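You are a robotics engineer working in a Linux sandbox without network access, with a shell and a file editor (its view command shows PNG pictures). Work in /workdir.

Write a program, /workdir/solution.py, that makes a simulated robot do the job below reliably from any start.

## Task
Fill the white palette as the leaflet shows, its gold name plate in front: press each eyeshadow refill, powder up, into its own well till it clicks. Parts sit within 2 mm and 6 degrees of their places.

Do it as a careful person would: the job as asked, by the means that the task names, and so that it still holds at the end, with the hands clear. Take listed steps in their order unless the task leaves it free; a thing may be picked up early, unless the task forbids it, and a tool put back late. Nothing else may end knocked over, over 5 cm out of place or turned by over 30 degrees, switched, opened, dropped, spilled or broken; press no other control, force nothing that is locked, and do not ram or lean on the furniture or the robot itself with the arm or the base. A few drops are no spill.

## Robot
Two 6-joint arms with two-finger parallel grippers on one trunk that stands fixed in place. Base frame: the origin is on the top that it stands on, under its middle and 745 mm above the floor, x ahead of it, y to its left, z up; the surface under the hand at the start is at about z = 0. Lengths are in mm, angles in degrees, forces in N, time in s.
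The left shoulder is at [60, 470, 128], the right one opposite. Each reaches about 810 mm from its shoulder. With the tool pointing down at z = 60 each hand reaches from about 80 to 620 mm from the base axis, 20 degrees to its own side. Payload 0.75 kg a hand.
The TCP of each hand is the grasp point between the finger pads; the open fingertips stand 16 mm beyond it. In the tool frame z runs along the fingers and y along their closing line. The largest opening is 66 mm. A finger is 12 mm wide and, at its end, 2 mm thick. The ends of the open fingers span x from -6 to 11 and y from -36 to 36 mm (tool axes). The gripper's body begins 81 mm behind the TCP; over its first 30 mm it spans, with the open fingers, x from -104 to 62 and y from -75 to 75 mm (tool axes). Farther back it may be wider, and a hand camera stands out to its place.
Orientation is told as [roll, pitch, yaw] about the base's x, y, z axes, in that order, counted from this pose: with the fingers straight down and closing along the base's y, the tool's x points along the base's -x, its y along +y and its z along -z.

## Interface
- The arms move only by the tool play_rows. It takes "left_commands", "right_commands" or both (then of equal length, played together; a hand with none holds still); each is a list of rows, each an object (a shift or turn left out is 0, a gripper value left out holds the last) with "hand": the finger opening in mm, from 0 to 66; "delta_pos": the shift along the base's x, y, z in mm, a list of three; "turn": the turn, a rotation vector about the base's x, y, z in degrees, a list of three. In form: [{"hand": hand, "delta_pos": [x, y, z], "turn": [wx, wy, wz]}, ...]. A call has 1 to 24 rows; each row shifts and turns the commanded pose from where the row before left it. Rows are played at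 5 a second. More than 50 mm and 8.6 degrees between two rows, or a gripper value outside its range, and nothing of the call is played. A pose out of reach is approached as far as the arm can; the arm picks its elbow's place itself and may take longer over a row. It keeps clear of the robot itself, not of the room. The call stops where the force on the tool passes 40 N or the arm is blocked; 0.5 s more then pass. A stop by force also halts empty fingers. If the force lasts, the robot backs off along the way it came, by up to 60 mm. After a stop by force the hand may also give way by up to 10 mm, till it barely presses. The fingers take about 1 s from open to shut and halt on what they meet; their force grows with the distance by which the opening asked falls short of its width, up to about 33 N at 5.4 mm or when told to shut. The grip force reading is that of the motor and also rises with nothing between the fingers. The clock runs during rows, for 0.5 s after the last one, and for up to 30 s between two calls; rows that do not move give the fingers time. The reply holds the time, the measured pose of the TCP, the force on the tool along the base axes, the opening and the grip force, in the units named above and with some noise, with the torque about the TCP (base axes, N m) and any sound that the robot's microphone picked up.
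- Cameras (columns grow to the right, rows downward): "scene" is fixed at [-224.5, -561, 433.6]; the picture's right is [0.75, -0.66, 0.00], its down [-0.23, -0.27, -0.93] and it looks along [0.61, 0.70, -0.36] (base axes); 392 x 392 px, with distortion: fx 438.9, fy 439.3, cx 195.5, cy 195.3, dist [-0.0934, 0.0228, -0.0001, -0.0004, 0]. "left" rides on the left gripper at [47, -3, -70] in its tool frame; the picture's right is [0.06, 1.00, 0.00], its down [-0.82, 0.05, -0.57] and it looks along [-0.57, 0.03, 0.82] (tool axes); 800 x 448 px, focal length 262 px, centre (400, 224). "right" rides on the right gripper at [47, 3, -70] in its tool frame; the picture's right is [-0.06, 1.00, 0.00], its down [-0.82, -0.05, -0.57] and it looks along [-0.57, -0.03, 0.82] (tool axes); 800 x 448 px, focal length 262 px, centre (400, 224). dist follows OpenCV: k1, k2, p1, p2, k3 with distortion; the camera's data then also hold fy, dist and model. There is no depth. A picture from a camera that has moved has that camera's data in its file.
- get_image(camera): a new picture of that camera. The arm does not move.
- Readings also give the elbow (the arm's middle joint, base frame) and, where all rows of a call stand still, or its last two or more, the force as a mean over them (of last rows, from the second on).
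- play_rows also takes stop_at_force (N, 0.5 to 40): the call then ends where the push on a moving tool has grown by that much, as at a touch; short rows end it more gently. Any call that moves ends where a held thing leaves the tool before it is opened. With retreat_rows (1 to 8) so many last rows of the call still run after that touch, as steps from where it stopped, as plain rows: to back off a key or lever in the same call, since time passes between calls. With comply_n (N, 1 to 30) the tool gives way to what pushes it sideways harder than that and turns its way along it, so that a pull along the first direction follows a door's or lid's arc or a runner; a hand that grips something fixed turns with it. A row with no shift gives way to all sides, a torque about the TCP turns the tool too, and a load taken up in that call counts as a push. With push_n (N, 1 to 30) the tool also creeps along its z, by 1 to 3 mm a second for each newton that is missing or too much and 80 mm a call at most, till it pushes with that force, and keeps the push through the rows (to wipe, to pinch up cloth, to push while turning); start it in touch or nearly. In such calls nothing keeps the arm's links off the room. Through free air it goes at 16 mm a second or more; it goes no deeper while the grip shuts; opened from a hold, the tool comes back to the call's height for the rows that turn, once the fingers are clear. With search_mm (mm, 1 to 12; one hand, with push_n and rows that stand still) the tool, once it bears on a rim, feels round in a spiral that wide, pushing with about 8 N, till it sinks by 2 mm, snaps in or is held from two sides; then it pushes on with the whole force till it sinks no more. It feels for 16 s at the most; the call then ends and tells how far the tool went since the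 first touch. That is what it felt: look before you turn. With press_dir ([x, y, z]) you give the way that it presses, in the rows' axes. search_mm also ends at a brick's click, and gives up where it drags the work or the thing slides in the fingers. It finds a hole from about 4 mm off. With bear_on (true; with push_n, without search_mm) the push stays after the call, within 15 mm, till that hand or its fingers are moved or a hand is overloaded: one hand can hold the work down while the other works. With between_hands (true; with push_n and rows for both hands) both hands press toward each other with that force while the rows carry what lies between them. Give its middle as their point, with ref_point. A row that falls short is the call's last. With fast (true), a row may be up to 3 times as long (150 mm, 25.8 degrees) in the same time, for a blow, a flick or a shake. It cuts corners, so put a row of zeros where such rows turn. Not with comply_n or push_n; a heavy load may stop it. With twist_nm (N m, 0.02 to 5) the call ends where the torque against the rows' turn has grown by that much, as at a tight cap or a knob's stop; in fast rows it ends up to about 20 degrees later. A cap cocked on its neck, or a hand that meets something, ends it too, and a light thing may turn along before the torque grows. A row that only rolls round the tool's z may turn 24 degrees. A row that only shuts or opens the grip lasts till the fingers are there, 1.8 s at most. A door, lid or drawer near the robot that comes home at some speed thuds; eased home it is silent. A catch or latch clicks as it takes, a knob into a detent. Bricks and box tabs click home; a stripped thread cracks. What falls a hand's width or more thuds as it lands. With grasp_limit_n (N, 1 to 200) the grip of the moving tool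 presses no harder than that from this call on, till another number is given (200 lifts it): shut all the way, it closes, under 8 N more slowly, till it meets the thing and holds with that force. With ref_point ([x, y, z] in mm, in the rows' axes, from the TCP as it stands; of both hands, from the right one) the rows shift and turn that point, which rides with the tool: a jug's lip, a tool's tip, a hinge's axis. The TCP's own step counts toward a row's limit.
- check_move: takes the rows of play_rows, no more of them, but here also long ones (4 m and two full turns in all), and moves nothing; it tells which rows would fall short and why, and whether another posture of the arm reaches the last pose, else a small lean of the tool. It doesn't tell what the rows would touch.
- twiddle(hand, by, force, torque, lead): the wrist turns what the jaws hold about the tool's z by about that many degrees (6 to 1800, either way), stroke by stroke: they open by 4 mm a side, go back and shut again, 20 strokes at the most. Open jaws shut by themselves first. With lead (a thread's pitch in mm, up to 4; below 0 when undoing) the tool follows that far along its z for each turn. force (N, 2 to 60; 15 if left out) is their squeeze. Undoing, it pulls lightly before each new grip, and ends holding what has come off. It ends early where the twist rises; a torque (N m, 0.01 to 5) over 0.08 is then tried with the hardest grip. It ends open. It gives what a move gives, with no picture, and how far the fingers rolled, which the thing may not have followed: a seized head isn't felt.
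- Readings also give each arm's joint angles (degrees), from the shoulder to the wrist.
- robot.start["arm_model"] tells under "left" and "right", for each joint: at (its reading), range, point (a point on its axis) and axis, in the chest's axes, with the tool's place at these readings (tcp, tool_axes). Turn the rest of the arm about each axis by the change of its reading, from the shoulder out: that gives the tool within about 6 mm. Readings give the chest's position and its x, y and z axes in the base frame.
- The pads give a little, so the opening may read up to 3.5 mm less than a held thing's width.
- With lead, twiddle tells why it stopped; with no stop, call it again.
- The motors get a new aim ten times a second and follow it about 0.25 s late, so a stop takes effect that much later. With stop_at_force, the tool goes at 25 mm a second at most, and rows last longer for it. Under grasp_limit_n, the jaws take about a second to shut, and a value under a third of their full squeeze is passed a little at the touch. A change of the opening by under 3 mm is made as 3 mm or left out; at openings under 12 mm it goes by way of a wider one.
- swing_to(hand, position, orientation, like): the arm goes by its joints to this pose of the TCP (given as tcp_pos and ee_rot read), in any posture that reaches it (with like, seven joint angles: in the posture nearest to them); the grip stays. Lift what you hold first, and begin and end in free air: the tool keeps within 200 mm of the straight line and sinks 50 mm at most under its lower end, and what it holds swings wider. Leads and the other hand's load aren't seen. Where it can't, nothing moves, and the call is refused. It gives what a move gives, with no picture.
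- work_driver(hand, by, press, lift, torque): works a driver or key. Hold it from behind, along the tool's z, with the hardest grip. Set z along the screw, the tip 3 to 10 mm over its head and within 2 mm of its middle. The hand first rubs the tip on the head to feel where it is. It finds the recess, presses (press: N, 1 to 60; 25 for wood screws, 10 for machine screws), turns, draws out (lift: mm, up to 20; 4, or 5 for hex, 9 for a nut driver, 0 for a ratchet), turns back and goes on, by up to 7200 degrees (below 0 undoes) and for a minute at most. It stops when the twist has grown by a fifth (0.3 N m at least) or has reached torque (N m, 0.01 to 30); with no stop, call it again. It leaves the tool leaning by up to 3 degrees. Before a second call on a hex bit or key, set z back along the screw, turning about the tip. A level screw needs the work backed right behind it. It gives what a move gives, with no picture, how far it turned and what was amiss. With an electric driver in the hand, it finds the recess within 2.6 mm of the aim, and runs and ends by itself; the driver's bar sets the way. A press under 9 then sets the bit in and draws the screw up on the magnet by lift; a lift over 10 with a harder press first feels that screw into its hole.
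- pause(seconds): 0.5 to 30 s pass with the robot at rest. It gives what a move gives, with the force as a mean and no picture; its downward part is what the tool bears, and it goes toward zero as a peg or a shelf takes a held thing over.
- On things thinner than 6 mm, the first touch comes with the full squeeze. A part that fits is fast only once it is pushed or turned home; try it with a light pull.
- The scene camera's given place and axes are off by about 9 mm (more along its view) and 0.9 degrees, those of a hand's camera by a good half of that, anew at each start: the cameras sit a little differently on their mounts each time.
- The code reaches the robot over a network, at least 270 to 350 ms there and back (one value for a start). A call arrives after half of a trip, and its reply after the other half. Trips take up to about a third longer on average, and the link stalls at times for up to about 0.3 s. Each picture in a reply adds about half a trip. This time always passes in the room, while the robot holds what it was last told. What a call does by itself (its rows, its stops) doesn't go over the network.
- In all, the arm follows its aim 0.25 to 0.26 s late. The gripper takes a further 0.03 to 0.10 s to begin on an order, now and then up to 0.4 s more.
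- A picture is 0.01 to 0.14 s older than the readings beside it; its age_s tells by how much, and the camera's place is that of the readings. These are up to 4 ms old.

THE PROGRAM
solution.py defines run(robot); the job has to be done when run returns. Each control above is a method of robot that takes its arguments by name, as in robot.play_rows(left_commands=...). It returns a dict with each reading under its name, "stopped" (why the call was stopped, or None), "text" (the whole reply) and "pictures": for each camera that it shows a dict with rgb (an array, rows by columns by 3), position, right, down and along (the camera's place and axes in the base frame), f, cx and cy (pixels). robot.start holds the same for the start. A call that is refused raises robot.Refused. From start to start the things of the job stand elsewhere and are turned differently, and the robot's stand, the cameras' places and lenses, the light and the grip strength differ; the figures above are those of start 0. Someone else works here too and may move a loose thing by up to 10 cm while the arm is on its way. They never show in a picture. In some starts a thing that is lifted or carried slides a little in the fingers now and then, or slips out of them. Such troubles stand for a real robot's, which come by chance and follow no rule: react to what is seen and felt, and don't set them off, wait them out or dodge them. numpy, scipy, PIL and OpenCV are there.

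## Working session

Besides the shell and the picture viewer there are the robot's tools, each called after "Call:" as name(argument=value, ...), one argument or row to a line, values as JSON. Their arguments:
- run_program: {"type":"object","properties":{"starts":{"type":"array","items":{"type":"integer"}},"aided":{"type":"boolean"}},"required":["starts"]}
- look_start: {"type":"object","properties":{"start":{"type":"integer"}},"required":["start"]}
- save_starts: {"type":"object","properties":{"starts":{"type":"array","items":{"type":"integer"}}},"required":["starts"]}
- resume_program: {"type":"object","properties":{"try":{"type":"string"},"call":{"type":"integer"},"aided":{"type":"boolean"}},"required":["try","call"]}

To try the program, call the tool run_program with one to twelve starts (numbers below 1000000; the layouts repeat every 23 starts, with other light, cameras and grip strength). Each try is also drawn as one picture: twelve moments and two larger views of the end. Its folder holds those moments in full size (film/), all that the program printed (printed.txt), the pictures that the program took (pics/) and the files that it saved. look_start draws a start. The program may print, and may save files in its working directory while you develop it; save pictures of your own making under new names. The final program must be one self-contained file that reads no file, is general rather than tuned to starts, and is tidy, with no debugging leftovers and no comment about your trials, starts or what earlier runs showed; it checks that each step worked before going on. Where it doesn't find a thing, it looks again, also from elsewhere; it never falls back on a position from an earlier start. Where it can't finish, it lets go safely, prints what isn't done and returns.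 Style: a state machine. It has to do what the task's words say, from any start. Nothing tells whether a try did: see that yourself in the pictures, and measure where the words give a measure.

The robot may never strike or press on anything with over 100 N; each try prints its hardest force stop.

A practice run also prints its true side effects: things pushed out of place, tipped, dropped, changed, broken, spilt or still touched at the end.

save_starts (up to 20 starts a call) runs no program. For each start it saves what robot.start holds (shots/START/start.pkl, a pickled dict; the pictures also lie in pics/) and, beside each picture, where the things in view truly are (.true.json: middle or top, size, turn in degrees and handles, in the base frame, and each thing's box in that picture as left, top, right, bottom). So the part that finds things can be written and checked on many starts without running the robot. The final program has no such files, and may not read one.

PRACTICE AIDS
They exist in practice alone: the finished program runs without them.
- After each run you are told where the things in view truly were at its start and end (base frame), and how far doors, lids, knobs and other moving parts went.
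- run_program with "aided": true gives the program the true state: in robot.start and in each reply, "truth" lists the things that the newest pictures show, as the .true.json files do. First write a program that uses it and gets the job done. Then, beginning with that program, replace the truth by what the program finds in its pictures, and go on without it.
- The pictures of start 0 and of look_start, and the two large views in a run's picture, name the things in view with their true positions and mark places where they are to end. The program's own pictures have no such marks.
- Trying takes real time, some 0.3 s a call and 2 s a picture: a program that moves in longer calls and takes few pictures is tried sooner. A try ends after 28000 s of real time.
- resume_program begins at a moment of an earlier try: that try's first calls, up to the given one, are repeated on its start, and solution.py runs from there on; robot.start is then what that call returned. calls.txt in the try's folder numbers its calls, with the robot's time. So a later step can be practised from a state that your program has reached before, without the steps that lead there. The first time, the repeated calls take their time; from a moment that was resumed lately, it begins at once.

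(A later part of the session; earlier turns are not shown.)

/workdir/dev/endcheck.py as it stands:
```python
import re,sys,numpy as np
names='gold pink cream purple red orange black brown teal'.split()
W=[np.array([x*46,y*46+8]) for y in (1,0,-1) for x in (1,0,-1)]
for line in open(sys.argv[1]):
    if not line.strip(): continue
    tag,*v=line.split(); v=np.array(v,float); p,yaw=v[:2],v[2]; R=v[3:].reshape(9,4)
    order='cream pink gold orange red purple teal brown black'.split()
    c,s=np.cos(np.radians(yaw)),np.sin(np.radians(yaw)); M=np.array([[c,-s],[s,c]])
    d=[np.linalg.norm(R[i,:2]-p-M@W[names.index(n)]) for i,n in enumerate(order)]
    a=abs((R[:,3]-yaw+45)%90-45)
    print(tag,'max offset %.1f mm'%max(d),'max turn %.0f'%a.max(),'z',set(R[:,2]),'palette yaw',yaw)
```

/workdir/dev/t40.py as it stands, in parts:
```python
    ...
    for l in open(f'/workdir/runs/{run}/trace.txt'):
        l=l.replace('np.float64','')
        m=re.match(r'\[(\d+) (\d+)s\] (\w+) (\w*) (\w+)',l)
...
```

Call:
run_program(
  starts=[460,461,462,463,464,465,466,467,468,469,470,471],
  aided=false,
)

```text
start 460: the program ran to its end; ended at 559 s after 242 calls; force stops 0; side effects: none; picture: runs/029_start460/film.png
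truly, at the start (base frame, mm): white refill palette middle [279.0, 9.0, 17.0], turned -105.0 degrees; cream eyeshadow refill middle [365.0, -215.0, 16.0], turned -90.0 degrees; pink eyeshadow refill middle [245.0, 165.0, 16.0], turned -90.0 degrees; gold eyeshadow refill middle [245.0, -145.0, 16.0], turned -90.0 degrees; orange eyeshadow refill middle [365.0, 235.0, 16.0], turned -90.0 degrees; red eyeshadow refill middle [348.0, 176.0, 16.0], turned -179.0 degrees; purple eyeshadow refill middle [245.0, -215.0, 16.0], turned -90.0 degrees; teal eyeshadow refill middle [248.0, 246.0, 16.0], turned 117.0 degrees; brown eyeshadow refill middle [365.0, -145.0, 16.0], turned -90.0 degrees; black eyeshadow refill middle [305.0, 200.0, 16.0], turned -90.0 degrees; grey work board middle [325.0, 10.0, 5.0], turned -90.0 degrees; palette leaflet middle [592.0, 10.0, 133.0], turned -90.0 degrees
truly, at the end (base frame, mm): white refill palette middle [293.0, 6.0, 17.0], turned -85.0 degrees; cream eyeshadow refill middle [343.0, 56.0, 25.0], turned 4.0 degrees; pink eyeshadow refill middle [347.0, 10.0, 25.0], turned -85.0 degrees; gold eyeshadow refill middle [351.0, -36.0, 25.0], turned -86.0 degrees; orange eyeshadow refill middle [298.0, 52.0, 25.0], turned -175.0 degrees; red eyeshadow refill middle [301.0, 6.0, 25.0], turned -175.0 degrees; purple eyeshadow refill middle [305.0, -39.0, 25.0], turned -86.0 degrees; teal eyeshadow refill middle [252.0, 49.0, 25.0], turned 94.0 degrees; brown eyeshadow refill middle [255.0, 3.0, 25.0], turned -86.0 degrees; black eyeshadow refill middle [259.0, -43.0, 25.0], turned -84.0 degrees
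All refills have clicked into their wells.

start 461: the program ran to its end; ended at 619 s after 267 calls; force stops 0; side effects: none; picture: runs/029_start461/film.png
truly, at the start (base frame, mm): white refill palette middle [278.0, 60.0, 17.0], turned -60.0 degrees; cream eyeshadow refill middle [365.0, -165.0, 16.0], turned -90.0 degrees; pink eyeshadow refill middle [245.0, 215.0, 16.0], turned -90.0 degrees; gold eyeshadow refill middle [242.0, -107.0, 16.0], turned -159.0 degrees; orange eyeshadow refill middle [365.0, 285.0, 16.0], turned -90.0 degrees; red eyeshadow refill middle [365.0, 215.0, 16.0], turned -90.0 degrees; purple eyeshadow refill middle [245.0, -165.0, 16.0], turned -90.0 degrees; teal eyeshadow refill middle [239.0, 303.0, 16.0], turned 35.0 degrees; brown eyeshadow refill middle [365.0, -95.0, 16.0], turned -90.0 degrees; black eyeshadow refill middle [305.0, 250.0, 16.0], turned -90.0 degrees; grey work board middle [325.0, 60.0, 5.0], turned -90.0 degrees; palette leaflet middle [597.0, 60.0, 133.0], turned -90.0 degrees
truly, at the end (base frame, mm): white refill palette middle [292.0, 56.0, 17.0], turned -89.0 degrees; cream eyeshadow refill middle [345.0, 103.0, 25.0], turned -89.0 degrees; pink eyeshadow refill middle [346.0, 57.0, 25.0], turned -89.0 degrees; gold eyeshadow refill middle [346.0, 11.0, 25.0], turned -90.0 degrees; orange eyeshadow refill middle [299.0, 102.0, 25.0], turned -179.0 degrees; red eyeshadow refill middle [300.0, 56.0, 25.0], turned -178.0 degrees; purple eyeshadow refill middle [300.0, 10.0, 25.0], turned -89.0 degrees; teal eyeshadow refill middle [253.0, 101.0, 25.0], turned 2.0 degrees; brown eyeshadow refill middle [254.0, 55.0, 25.0], turned -89.0 degrees; black eyeshadow refill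 middle [254.0, 9.0, 25.0], turned -178.0 degrees; grey work board middle [325.0, 60.0, 5.0], turned -90.0 degrees
All refills have clicked into their wells.

start 462: the program ran to its end; ended at 539 s after 229 calls; force stops 0; side effects: none; picture: runs/029_start462/film.png
truly, at the start (base frame, mm): white refill palette middle [297.0, -90.0, 17.0], turned -90.0 degrees; cream eyeshadow refill middle [365.0, -315.0, 16.0], turned -90.0 degrees; pink eyeshadow refill middle [228.0, 68.0, 16.0], turned 82.0 degrees; gold eyeshadow refill middle [245.0, -245.0, 16.0], turned -90.0 degrees; orange eyeshadow refill middle [365.0, 135.0, 16.0], turned -90.0 degrees; red eyeshadow refill middle [365.0, 65.0, 16.0], turned -90.0 degrees; purple eyeshadow refill middle [245.0, -315.0, 16.0], turned -90.0 degrees; teal eyeshadow refill middle [245.0, 135.0, 16.0], turned -90.0 degrees; brown eyeshadow refill middle [365.0, -245.0, 16.0], turned -90.0 degrees; black eyeshadow refill middle [305.0, 100.0, 16.0], turned -90.0 degrees; grey work board middle [325.0, -90.0, 5.0], turned -90.0 degrees; palette leaflet middle [592.0, -90.0, 133.0], turned -90.0 degrees
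truly, at the end (base frame, mm): white refill palette middle [313.0, -77.0, 17.0], turned -88.0 degrees; cream eyeshadow refill middle [366.0, -29.0, 25.0], turned 2.0 degrees; pink eyeshadow refill middle [367.0, -75.0, 25.0], turned 92.0 degrees; gold eyeshadow refill middle [369.0, -121.0, 25.0], turned -89.0 degrees; orange eyeshadow refill middle [320.0, -31.0, 25.0], turned -178.0 degrees; red eyeshadow refill middle [321.0, -77.0, 25.0], turned -88.0 degrees; purple eyeshadow refill middle [323.0, -123.0, 25.0], turned 2.0 degrees; teal eyeshadow refill middle [274.0, -32.0, 25.0], turned -88.0 degrees; brown eyeshadow refill middle [275.0, -78.0, 25.0], turned 1.0 degrees; black eyeshadow refill middle [277.0, -124.0, 25.0], turned -89.0 degrees; grey work board middle [325.0, -90.0, 5.0], turned -90.0 degrees
All refills have clicked into their wells.

start 463: the program ran to its end; ended at 580 s after 245 calls; force stops 0; side effects: none; picture: runs/029_start463/film.png
truly, at the start (base frame, mm): white refill palette middle [297.0, 60.0, 17.0], turned -90.0 degrees; cream eyeshadow refill middle [365.0, -165.0, 16.0], turned -90.0 degrees; pink eyeshadow refill middle [233.0, 201.0, 16.0], turned -39.0 degrees; gold eyeshadow refill middle [245.0, -95.0, 16.0], turned -90.0 degrees; orange eyeshadow refill middle [365.0, 285.0, 16.0], turned -90.0 degrees; red eyeshadow refill middle [351.0, 197.0, 16.0], turned 117.0 degrees; purple eyeshadow refill middle [245.0, -165.0, 16.0], turned -90.0 degrees; teal eyeshadow refill middle [226.0, 277.0, 16.0], turned -93.0 degrees; brown eyeshadow refill middle [355.0, -114.0, 16.0], turned -79.0 degrees; black eyeshadow refill middle [305.0, 250.0, 16.0], turned -90.0 degrees; grey work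 board middle [325.0, 60.0, 5.0], turned -90.0 degrees; palette leaflet middle [596.0, 51.0, 133.0], turned -89.0 degrees
truly, at the end (base frame, mm): white refill palette middle [312.0, 50.0, 17.0], turned -92.0 degrees; cream eyeshadow refill middle [367.0, 95.0, 25.0], turned -1.0 degrees; pink eyeshadow refill middle [366.0, 49.0, 25.0], turned -92.0 degrees; gold eyeshadow refill middle [365.0, 3.0, 25.0], turned -91.0 degrees; orange eyeshadow refill middle [321.0, 96.0, 25.0], turned 180.0 degrees; red eyeshadow refill middle [320.0, 50.0, 25.0], turned 89.0 degrees; purple eyeshadow refill middle [319.0, 4.0, 25.0], turned -91.0 degrees; teal eyeshadow refill middle [275.0, 97.0, 25.0], turned -92.0 degrees; brown eyeshadow refill middle [274.0, 51.0, 25.0], turned -2.0 degrees; black eyeshadow refill middle [273.0, 5.0, 25.0], turned 179.0 degrees; grey work board middle [325.0, 60.0, 5.0], turned -90.0 degrees
All refills have clicked into their wells.

start 464: the program ran to its end; ended at 499 s after 235 calls; force stops 0; side effects: none; picture: runs/029_start464/film.png
truly, at the start (base frame, mm): white refill palette middle [289.0, -16.0, 17.0], turned 172.0 degrees; cream eyeshadow refill middle [365.0, -265.0, 16.0], turned -90.0 degrees; pink eyeshadow refill middle [245.0, 115.0, 16.0], turned -90.0 degrees; gold eyeshadow refill middle [245.0, -195.0, 16.0], turned -90.0 degrees; orange eyeshadow refill middle [365.0, 185.0, 16.0], turned -90.0 degrees; red eyeshadow refill middle [365.0, 115.0, 16.0], turned -90.0 degrees; purple eyeshadow refill middle [245.0, -265.0, 16.0], turned -90.0 degrees; teal eyeshadow refill middle [251.0, 199.0, 16.0], turned -55.0 degrees; brown eyeshadow refill middle [365.0, -195.0,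 16.0], turned -90.0 degrees; black eyeshadow refill middle [305.0, 150.0, 16.0], turned -90.0 degrees; grey work board middle [325.0, -40.0, 5.0], turned -90.0 degrees; palette leaflet middle [592.0, -40.0, 133.0], turned -90.0 degrees
truly, at the end (base frame, mm): white refill palette middle [307.0, -15.0, 17.0], turned -87.0 degrees; cream eyeshadow refill middle [358.0, 33.0, 25.0], turned 2.0 degrees; pink eyeshadow refill middle [360.0, -13.0, 25.0], turned -87.0 degrees; gold eyeshadow refill middle [363.0, -59.0, 25.0], turned -88.0 degrees; orange eyeshadow refill middle [312.0, 31.0, 25.0], turned -178.0 degrees; red eyeshadow refill middle [315.0, -15.0, 25.0], turned -87.0 degrees; purple eyeshadow refill middle [317.0, -61.0, 25.0], turned -88.0 degrees; teal eyeshadow refill middle [266.0, 29.0, 25.0], turned -87.0 degrees; brown eyeshadow refill middle [269.0, -17.0, 25.0], turned 3.0 degrees; black eyeshadow refill middle [271.0, -63.0, 25.0], turned -88.0 degrees; grey work board middle [325.0, -40.0, 5.0], turned -90.0 degrees
All refills have clicked into their wells.

start 465: the program ran to its end; ended at 509 s after 235 calls; force stops 0; side effects: none; picture: runs/029_start465/film.png
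truly, at the start (base frame, mm): white refill palette middle [297.0, -40.0, 17.0], turned -90.0 degrees; cream eyeshadow refill middle [380.0, -259.0, 16.0], turned 161.0 degrees; pink eyeshadow refill middle [245.0, 115.0, 16.0], turned -90.0 degrees; gold eyeshadow refill middle [253.0, -191.0, 16.0], turned -60.0 degrees; orange eyeshadow refill middle [365.0, 185.0, 16.0], turned -90.0 degrees; red eyeshadow refill middle [365.0, 115.0, 16.0], turned -90.0 degrees; purple eyeshadow refill middle [245.0, -265.0, 16.0], turned -90.0 degrees; teal eyeshadow refill middle [245.0, 185.0, 16.0], turned -90.0 degrees; brown eyeshadow refill middle [365.0, -195.0, 16.0], turned -90.0 degrees; black eyeshadow refill middle [305.0, 150.0, 16.0], turned -90.0 degrees; grey work board middle [325.0, -40.0, 5.0], turned -90.0 degrees; palette leaflet middle [592.0, -40.0, 133.0], turned -90.0 degrees
truly, at the end (base frame, mm): white refill palette middle [311.0, -38.0, 17.0], turned -88.0 degrees; cream eyeshadow refill middle [364.0, 9.0, 25.0], turned -178.0 degrees; pink eyeshadow refill middle [365.0, -37.0, 25.0], turned -89.0 degrees; gold eyeshadow refill middle [367.0, -83.0, 25.0], turned 1.0 degrees; orange eyeshadow refill middle [318.0, 8.0, 25.0], turned -88.0 degrees; red eyeshadow refill middle [319.0, -38.0, 25.0], turned -88.0 degrees; purple eyeshadow refill middle [321.0, -84.0, 25.0], turned -89.0 degrees; teal eyeshadow refill middle [272.0, 7.0, 25.0], turned -88.0 degrees; brown eyeshadow refill middle [273.0, -39.0, 25.0], turned 0.0 degrees; black eyeshadow refill middle [275.0, -85.0, 25.0], turned -87.0 degrees
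take_refill: the refill is not where it was
All refills have clicked into their wells.

start 466: the program ran to its end; ended at 508 s after 230 calls; force stops 0; side effects: none; picture: runs/029_start466/film.png
truly, at the start (base frame, mm): white refill palette middle [297.0, -40.0, 17.0], turned -90.0 degrees; cream eyeshadow refill middle [349.0, -249.0, 16.0], turned 64.0 degrees; pink eyeshadow refill middle [245.0, 115.0, 16.0], turned -90.0 degrees; gold eyeshadow refill middle [245.0, -195.0, 16.0], turned -90.0 degrees; orange eyeshadow refill middle [365.0, 185.0, 16.0], turned -90.0 degrees; red eyeshadow refill middle [365.0, 115.0, 16.0], turned -90.0 degrees; purple eyeshadow refill middle [245.0, -265.0, 16.0], turned -90.0 degrees; teal eyeshadow refill middle [251.0, 167.0, 16.0], turned -75.0 degrees; brown eyeshadow refill middle [365.0, -195.0, 16.0], turned -90.0 degrees; black eyeshadow refill middle [305.0, 150.0, 16.0], turned -90.0 degrees; grey work board middle [325.0, -40.0, 5.0], turned -90.0 degrees; palette leaflet middle [600.0, -23.0, 133.0], turned -90.0 degrees
truly, at the end (base frame, mm): white refill palette middle [314.0, -36.0, 17.0], turned -88.0 degrees; cream eyeshadow refill middle [367.0, 12.0, 25.0], turned 92.0 degrees; pink eyeshadow refill middle [368.0, -34.0, 25.0], turned -89.0 degrees; gold eyeshadow refill middle [370.0, -80.0, 25.0], turned -87.0 degrees; orange eyeshadow refill middle [321.0, 11.0, 25.0], turned -178.0 degrees; red eyeshadow refill middle [322.0, -35.0, 25.0], turned -87.0 degrees; purple eyeshadow refill middle [324.0, -81.0, 25.0], turned -89.0 degrees; teal eyeshadow refill middle [275.0, 9.0, 25.0], turned -88.0 degrees; brown eyeshadow refill middle [276.0, -37.0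, 25.0], turned 2.0 degrees; black eyeshadow refill middle [278.0, -83.0, 25.0], turned -86.0 degrees
All refills have clicked into their wells.

start 467: the program ran to its end; ended at 563 s after 256 calls; force stops 0; side effects: none; picture: runs/029_start467/film.png
truly, at the start (base frame, mm): white refill palette middle [297.0, 10.0, 17.0], turned -90.0 degrees; cream eyeshadow refill middle [365.0, -215.0, 16.0], turned -90.0 degrees; pink eyeshadow refill middle [245.0, 165.0, 16.0], turned -90.0 degrees; gold eyeshadow refill middle [245.0, -145.0, 16.0], turned -90.0 degrees; orange eyeshadow refill middle [365.0, 235.0, 16.0], turned -90.0 degrees; red eyeshadow refill middle [365.0, 165.0, 16.0], turned -90.0 degrees; purple eyeshadow refill middle [245.0, -215.0, 16.0], turned -90.0 degrees; teal eyeshadow refill middle [259.0, 217.0, 16.0], turned -81.0 degrees; brown eyeshadow refill middle [365.0, -145.0, 16.0], turned -90.0 degrees; black eyeshadow refill middle [305.0, 200.0, 16.0], turned -90.0 degrees; grey work board middle [325.0, 10.0, 5.0], turned -90.0 degrees; palette leaflet middle [592.0, 10.0, 133.0], turned -90.0 degrees
truly, at the end (base frame, mm): white refill palette middle [309.0, 6.0, 17.0], turned -92.0 degrees; cream eyeshadow refill middle [364.0, 51.0, 25.0], turned -1.0 degrees; pink eyeshadow refill middle [363.0, 5.0, 25.0], turned -91.0 degrees; gold eyeshadow refill middle [362.0, -41.0, 25.0], turned -92.0 degrees; orange eyeshadow refill middle [318.0, 52.0, 25.0], turned 178.0 degrees; red eyeshadow refill middle [317.0, 6.0, 25.0], turned 179.0 degrees; purple eyeshadow refill middle [316.0, -40.0, 25.0], turned -92.0 degrees; teal eyeshadow refill middle [272.0, 53.0, 25.0], turned -91.0 degrees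; brown eyeshadow refill middle [271.0, 7.0, 25.0], turned -92.0 degrees; black eyeshadow refill middle [270.0, -39.0, 25.0], turned 179.0 degrees
All refills have clicked into their wells.

start 468: the program ran to its end; ended at 582 s after 249 calls; force stops 0; side effects: none; picture: runs/029_start468/film.png
truly, at the start (base frame, mm): white refill palette middle [297.0, 60.0, 17.0], turned -90.0 degrees; cream eyeshadow refill middle [365.0, -165.0, 16.0], turned -90.0 degrees; pink eyeshadow refill middle [245.0, 215.0, 16.0], turned -90.0 degrees; gold eyeshadow refill middle [245.0, -95.0, 16.0], turned -90.0 degrees; orange eyeshadow refill middle [365.0, 285.0, 16.0], turned -90.0 degrees; red eyeshadow refill middle [365.0, 215.0, 16.0], turned -90.0 degrees; purple eyeshadow refill middle [245.0, -165.0, 16.0], turned -90.0 degrees; teal eyeshadow refill middle [245.0, 285.0, 16.0], turned -90.0 degrees; brown eyeshadow refill middle [368.0, -84.0, 16.0], turned 178.0 degrees; black eyeshadow refill middle [305.0, 250.0, 16.0], turned -90.0 degrees; grey work board middle [325.0, 60.0, 5.0], turned -90.0 degrees; palette leaflet middle [592.0, 60.0, 133.0], turned -90.0 degrees
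truly, at the end (base frame, mm): white refill palette middle [311.0, 53.0, 17.0], turned -90.0 degrees; cream eyeshadow refill middle [366.0, 99.0, 25.0], turned -91.0 degrees; pink eyeshadow refill middle [365.0, 53.0, 25.0], turned -89.0 degrees; gold eyeshadow refill middle [365.0, 7.0, 25.0], turned -90.0 degrees; orange eyeshadow refill middle [320.0, 99.0, 25.0], turned -179.0 degrees; red eyeshadow refill middle [319.0, 53.0, 25.0], turned -179.0 degrees; purple eyeshadow refill middle [319.0, 7.0, 25.0], turned -91.0 degrees; teal eyeshadow refill middle [274.0, 99.0, 25.0], turned -179.0 degrees; brown eyeshadow refill middle [273.0, 53.0, 25.0], turned 180.0 degrees; black eyeshadow refill middle [273.0, 7.0, 25.0], turned -180.0 degrees; grey work board middle [325.0, 60.0, 5.0], turned -90.0 degrees
All refills have clicked into their wells.

start 469: the program ran to its end; ended at 570 s after 236 calls; force stops 0; side effects: none; picture: runs/029_start469/film.png
truly, at the start (base frame, mm): white refill palette middle [297.0, 10.0, 17.0], turned -90.0 degrees; cream eyeshadow refill middle [365.0, -215.0, 16.0], turned -90.0 degrees; pink eyeshadow refill middle [245.0, 165.0, 16.0], turned -90.0 degrees; gold eyeshadow refill middle [245.0, -145.0, 16.0], turned -90.0 degrees; orange eyeshadow refill middle [378.0, 218.0, 16.0], turned -82.0 degrees; red eyeshadow refill middle [365.0, 165.0, 16.0], turned -90.0 degrees; purple eyeshadow refill middle [245.0, -215.0, 16.0], turned -90.0 degrees; teal eyeshadow refill middle [245.0, 235.0, 16.0], turned -90.0 degrees; brown eyeshadow refill middle [361.0, -163.0, 16.0], turned 78.0 degrees; black eyeshadow refill middle [305.0, 200.0, 16.0], turned -90.0 degrees; grey work board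 middle [325.0, 10.0, 5.0], turned -90.0 degrees; palette leaflet middle [594.0, 21.0, 133.0], turned -90.0 degrees
truly, at the end (base frame, mm): white refill palette middle [312.0, 8.0, 17.0], turned -89.0 degrees; cream eyeshadow refill middle [365.0, 55.0, 25.0], turned 1.0 degrees; pink eyeshadow refill middle [366.0, 9.0, 25.0], turned -89.0 degrees; gold eyeshadow refill middle [366.0, -37.0, 25.0], turned -89.0 degrees; orange eyeshadow refill middle [319.0, 54.0, 25.0], turned -89.0 degrees; red eyeshadow refill middle [320.0, 8.0, 25.0], turned -89.0 degrees; purple eyeshadow refill middle [321.0, -38.0, 25.0], turned -89.0 degrees; teal eyeshadow refill middle [273.0, 53.0, 25.0], turned -88.0 degrees; brown eyeshadow refill middle [274.0, 7.0, 25.0], turned 92.0 degrees; black eyeshadow refill middle [275.0, -39.0, 25.0], turned -89.0 degrees
All refills have clicked into their wells.

start 470: the program ran to its end; ended at 552 s after 248 calls; force stops 0; side effects: none; picture: runs/029_start470/film.png
truly, at the start (base frame, mm): white refill palette middle [296.0, 125.0, 17.0], turned 76.0 degrees; cream eyeshadow refill middle [368.0, -95.0, 16.0], turned -149.0 degrees; pink eyeshadow refill middle [245.0, 265.0, 16.0], turned -90.0 degrees; gold eyeshadow refill middle [245.0, -45.0, 16.0], turned -90.0 degrees; orange eyeshadow refill middle [365.0, 335.0, 16.0], turned -90.0 degrees; red eyeshadow refill middle [353.0, 264.0, 16.0], turned 92.0 degrees; purple eyeshadow refill middle [245.0, -115.0, 16.0], turned -90.0 degrees; teal eyeshadow refill middle [245.0, 335.0, 16.0], turned -90.0 degrees; brown eyeshadow refill middle [365.0, -45.0, 16.0], turned -90.0 degrees; black eyeshadow refill middle [305.0, 300.0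, 16.0], turned -90.0 degrees; grey work board middle [325.0, 110.0, 5.0], turned -90.0 degrees; palette leaflet middle [592.0, 110.0, 133.0], turned -90.0 degrees
truly, at the end (base frame, mm): white refill palette middle [311.0, 108.0, 17.0], turned -94.0 degrees; cream eyeshadow refill middle [368.0, 149.0, 25.0], turned -96.0 degrees; pink eyeshadow refill middle [365.0, 104.0, 25.0], turned -94.0 degrees; gold eyeshadow refill middle [361.0, 58.0, 25.0], turned -93.0 degrees; orange eyeshadow refill middle [322.0, 153.0, 25.0], turned 176.0 degrees; red eyeshadow refill middle [319.0, 107.0, 25.0], turned -5.0 degrees; purple eyeshadow refill middle [316.0, 61.0, 25.0], turned -93.0 degrees; teal eyeshadow refill middle [277.0, 156.0, 25.0], turned 176.0 degrees; brown eyeshadow refill middle [273.0, 110.0, 25.0], turned -95.0 degrees; black eyeshadow refill middle [270.0, 64.0, 25.0], turned 176.0 degrees; grey work board middle [325.0, 110.0, 5.0], turned -90.0 degrees
take_refill: the refill is not where it was
All refills have clicked into their wells.

start 471: the program ran to its end; ended at 567 s after 252 calls; force stops 0; side effects: none; picture: runs/029_start471/film.png
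truly, at the start (base frame, mm): white refill palette middle [297.0, 60.0, 17.0], turned -90.0 degrees; cream eyeshadow refill middle [365.0, -165.0, 16.0], turned -90.0 degrees; pink eyeshadow refill middle [245.0, 215.0, 16.0], turned -90.0 degrees; gold eyeshadow refill middle [245.0, -95.0, 16.0], turned -90.0 degrees; orange eyeshadow refill middle [365.0, 285.0, 16.0], turned -90.0 degrees; red eyeshadow refill middle [370.0, 221.0, 16.0], turned -171.0 degrees; purple eyeshadow refill middle [245.0, -165.0, 16.0], turned -90.0 degrees; teal eyeshadow refill middle [245.0, 285.0, 16.0], turned -90.0 degrees; brown eyeshadow refill middle [358.0, -113.0, 16.0], turned 38.0 degrees; black eyeshadow refill middle [306.0, 238.0, 16.0], turned 139.0 degrees; grey work board middle [325.0, 60.0, 5.0], turned -90.0 degrees; palette leaflet middle [592.0, 60.0, 133.0], turned -90.0 degrees
truly, at the end (base frame, mm): white refill palette middle [312.0, 51.0, 17.0], turned -91.0 degrees; cream eyeshadow refill middle [367.0, 96.0, 25.0], turned -1.0 degrees; pink eyeshadow refill middle [366.0, 50.0, 25.0], turned -91.0 degrees; gold eyeshadow refill middle [365.0, 4.0, 25.0], turned -91.0 degrees; orange eyeshadow refill middle [321.0, 97.0, 25.0], turned 179.0 degrees; red eyeshadow refill middle [320.0, 51.0, 25.0], turned 179.0 degrees; purple eyeshadow refill middle [319.0, 5.0, 25.0], turned -91.0 degrees; teal eyeshadow refill middle [275.0, 98.0, 25.0], turned -180.0 degrees; brown eyeshadow refill middle [274.0, 52.0, 25.0], turned 89.0 degrees; black eyeshadow refill middle [273.0, 6.0, 25.0], turned 89.0 degrees; grey work board middle [325.0, 60.0, 5.0], turned -90.0 degrees
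take_refill: the refill is not where it was
All refills have clicked into their wells.
```

```bash
cd /workdir; cat > dev/end029.txt <<'E'
460 293 6 -85 343 56 25 4 347 10 25 -85 351 -36 25 -86 298 52 25 -175 301 6 25 -175 305 -39 25 -86 252 49 25 94 255 3 25 -86 259 -43 25 -84
461 292 56 -89 345 103 25 -89 346 57 25 -89 346 11 25 -90 299 102 25 -179 300 56 25 -178 300 10 25 -89 253 101 25 2 254 55 25 -89 254 9 25 -178
462 313 -77 -88 366 -29 25 2 367 -75 25 92 369 -121 25 -89 320 -31 25 -178 321 -77 25 -88 323 -123 25 2 274 -32 25 -88 275 -78 25 1 277 -124 25 -89
463 312 50 -92 367 95 25 -1 366 49 25 -92 365 3 25 -91 321 96 25 180 320 50 25 89 319 4 25 -91 275 97 25 -92 274 51 25 -2 273 5 25 179
464 307 -15 -87 358 33 25 2 360 -13 25 -87 363 -59 25 -88 312 31 25 -178 315 -15 25 -87 317 -61 25 -88 266 29 25 -87 269 -17 25 3 271 -63 25 -88
465 311 -38 -88 364 9 25 -178 365 -37 25 -89 367 -83 25 1 318 8 25 -88 319 -38 25 -88 321 -84 25 -89 272 7 25 -88 273 -39 25 0 275 -85 25 -87
466 314 -36 -88 367 12 25 92 368 -34 25 -89 370 -80 25 -87 321 11 25 -178 322 -35 25 -87 324 -81 25 -89 275 9 25 -88 276 -37 25 2 278 -83 25 -86
467 309 6 -92 364 51 25 -1 363 5 25 -91 362 -41 25 -92 318 52 25 178 317 6 25 179 316 -40 25 -92 272 53 25 -91 271 7 25 -92 270 -39 25 179
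468 311 53 -90 366 99 25 -91 365 53 25 -89 365 7 25 -90 320 99 25 -179 319 53 25 -179 319 7 25 -91 274 99 25 -179 273 53 25 180 273 7 25 -180
469 312 8 -89 365 55 25 1 366 9 25 -89 366 -37 25 -89 319 54 25 -89 320 8 25 -89 321 -38 25 -89 273 53 25 -88 274 7 25 92 275 -39 25 -89
470 311 108 -94 368 149 25 -96 365 104 25 -94 361 58 25 -93 322 153 25 176 319 107 25 -5 316 61 25 -93 277 156 25 176 273 110 25 -95 270 64 25 176
471 312 51 -91 367 96 25 -1 366 50 25 -91 365 4 25 -91 321 97 25 179 320 51 25 179 319 5 25 -91 275 98 25 -180 274 52 25 89 273 6 25 89
E
python3 dev/endcheck.py dev/end029.txt | sed 's/np.float64//g'; for r in 461 465 467 469 470 471; do echo; echo $r; awk '{printf "%s", ($4=="get_image"?"G"n++" ":".")}' runs/029_start$r/calls.txt; done
```

```text
460 max offset 1.2 mm max turn 1 z {(25.0)} palette yaw -85.0
461 max offset 0.9 mm max turn 1 z {(25.0)} palette yaw -89.0
462 max offset 0.7 mm max turn 1 z {(25.0)} palette yaw -88.0
463 max offset 1.1 mm max turn 2 z {(25.0)} palette yaw -92.0
464 max offset 1.2 mm max turn 1 z {(25.0)} palette yaw -87.0
465 max offset 1.1 mm max turn 2 z {(25.0)} palette yaw -88.0
466 max offset 1.0 mm max turn 2 z {(25.0)} palette yaw -88.0
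467 max offset 1.1 mm max turn 1 z {(25.0)} palette yaw -92.0
468 max offset 1.0 mm max turn 1 z {(25.0)} palette yaw -90.0
469 max offset 0.8 mm max turn 1 z {(25.0)} palette yaw -89.0
470 max offset 1.1 mm max turn 2 z {(25.0)} palette yaw -94.0
471 max offset 0.4 mm max turn 1 z {(25.0)} palette yaw -91.0

461
..G0 ..G1 ..G2 .G3 .G4 .......G5 .G6 .G7 ..G8 .G9 .G10 ...G11 ..G12 .G13 ...G14 ...G15 .....G16 .G17 ...G18 ..G19 .G20 ..G21 ...G22 .....G23 .G24 ...G25 ..G26 ......G27 .G28 ...G29 ....G30 ..G31 .G32 ..G33 ...G34 .....G35 .G36 ...G37 ..G38 .G39 ..G40 ...G41 .....G42 .G43 ...G44 ..G45 .G46 ..G47 ...G48 ....G49 .G50 ...G51 ..G52 .G53 ..G54 ...G55 ....G56 .G57 ...G58 ..G59 .G60 ..G61 ...G62 .....G63 .G64 ...G65 ..G66 .G67 ...G68 ...G69 .....G70 .G71 ...G72 ..G73 .G74 ..G75 ...G76 ....G77 .
465
..G0 .G1 ..G2 ..G3 .G4 ..G5 .G6 .G7 ...G8 ..G9 .G10 ...G11 ...G12 ....G13 .G14 ...G15 ..G16 .G17 ..G18 ...G19 ....G20 .G21 ...G22 ..G23 .G24 ..G25 ...G26 ....G27 .G28 ...G29 ..G30 .G31 ..G32 ...G33 .....G34 .G35 ...G36 ..G37 .G38 ...G39 ...G40 ....G41 .G42 ...G43 ..G44 .G45 ...G46 ...G47 ....G48 .G49 ...G50 ..G51 .G52 ...G53 ...G54 .....G55 .G56 ...G57 ..G58 .G59 ...G60 ...G61 .....G62 .G63 ...G64 ..G65 .G66 ...G67 ...G68 ....G69 .
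467
..G0 ..G1 ..G2 ..G3 .G4 ...G5 ..G6 .G7 ..G8 ...G9 .....G10 .G11 ...G12 ..G13 .G14 ...G15 ...G16 .....G17 .G18 ...G19 ..G20 ......G21 .G22 ...G23 ........G24 ..G25 .G26 ..G27 ...G28 .....G29 .G30 ...G31 ..G32 .G33 ...G34 ...G35 .....G36 .G37 ...G38 ..G39 .G40 ..G41 ...G42 ....G43 .G44 ...G45 ..G46 .G47 ..G48 ...G49 ....G50 .G51 ...G52 ..G53 .G54 ..G55 ...G56 .....G57 .G58 ...G59 ..G60 .G61 ...G62 ...G63 .....G64 .G65 ...G66 ..G67 .G68 ..G69 ...G70 ....G71 .G72 .
469
..G0 .G1 ..G2 ..G3 .G4 ...G5 ..G6 .G7 ..G8 ...G9 .....G10 .G11 ...G12 ..G13 .G14 ..G15 ...G16 .....G17 .G18 .G19 .G20 .G21 .G22 .G23 .G24 ...G25 ..G26 .G27 ..G28 ...G29 ....G30 .G31 ...G32 ..G33 .G34 ..G35 ...G36 .....G37 .G38 ...G39 ..G40 .G41 ..G42 ...G43 ....G44 .G45 ...G46 ..G47 .G48 ..G49 ...G50 ....G51 .G52 ...G53 ..G54 .G55 ..G56 ...G57 .....G58 .G59 ...G60 ..G61 .G62 ..G63 ...G64 .....G65 .G66 ...G67 ..G68 .G69 ..G70 ...G71 ....G72 .
470
..G0 ..G1 .G2 ........G3 .G4 .G5 ...G6 ..G7 .G8 ..G9 ...G10 ....G11 .G12 ...G13 ..G14 .G15 ..G16 ...G17 ....G18 .G19 ...G20 ....G21 ....G22 ..G23 .G24 ..G25 ...G26 .....G27 .G28 ...G29 ..G30 .G31 ..G32 ...G33 ....G34 .G35 ...G36 ..G37 .G38 ..G39 ...G40 ....G41 .G42 ..G43 .G44 .G45 ...G46 ..G47 .G48 ...G49 ...G50 ....G51 .G52 ...G53 ..G54 .G55 ..G56 ...G57 ....G58 .G59 ...G60 ..G61 .G62 ..G63 ...G64 ....G65 .G66 ...G67 ..G68 .G69 ..G70 ...G71 ....G72 .G73 .
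471
..G0 ..G1 ..G2 .G3 .G4 ...G5 ..G6 .G7 ..G8 ...G9 ....G10 .G11 ..G12 .G13 .G14 .G15 ...G16 ..G17 .G18 ..G19 ...G20 .....G21 .G22 ...G23 ..G24 ......G25 .G26 ...G27 ..G28 .G29 ..G30 ...G31 .....G32 .G33 ...G34 ..G35 .G36 ..G37 ...G38 .....G39 .G40 ...G41 ..G42 .G43 ..G44 ...G45 ....G46 .G47 ...G48 ..G49 .G50 ..G51 ...G52 ....G53 .G54 ...G55 ..G56 .G57 ..G58 ...G59 .....G60 .G61 ...G62 ..G63 .G64 ...G65 ...G66 .....G67 .G68 ...G69 ..G70 .G71 ..G72 ...G73 ....G74 .G75 .
```

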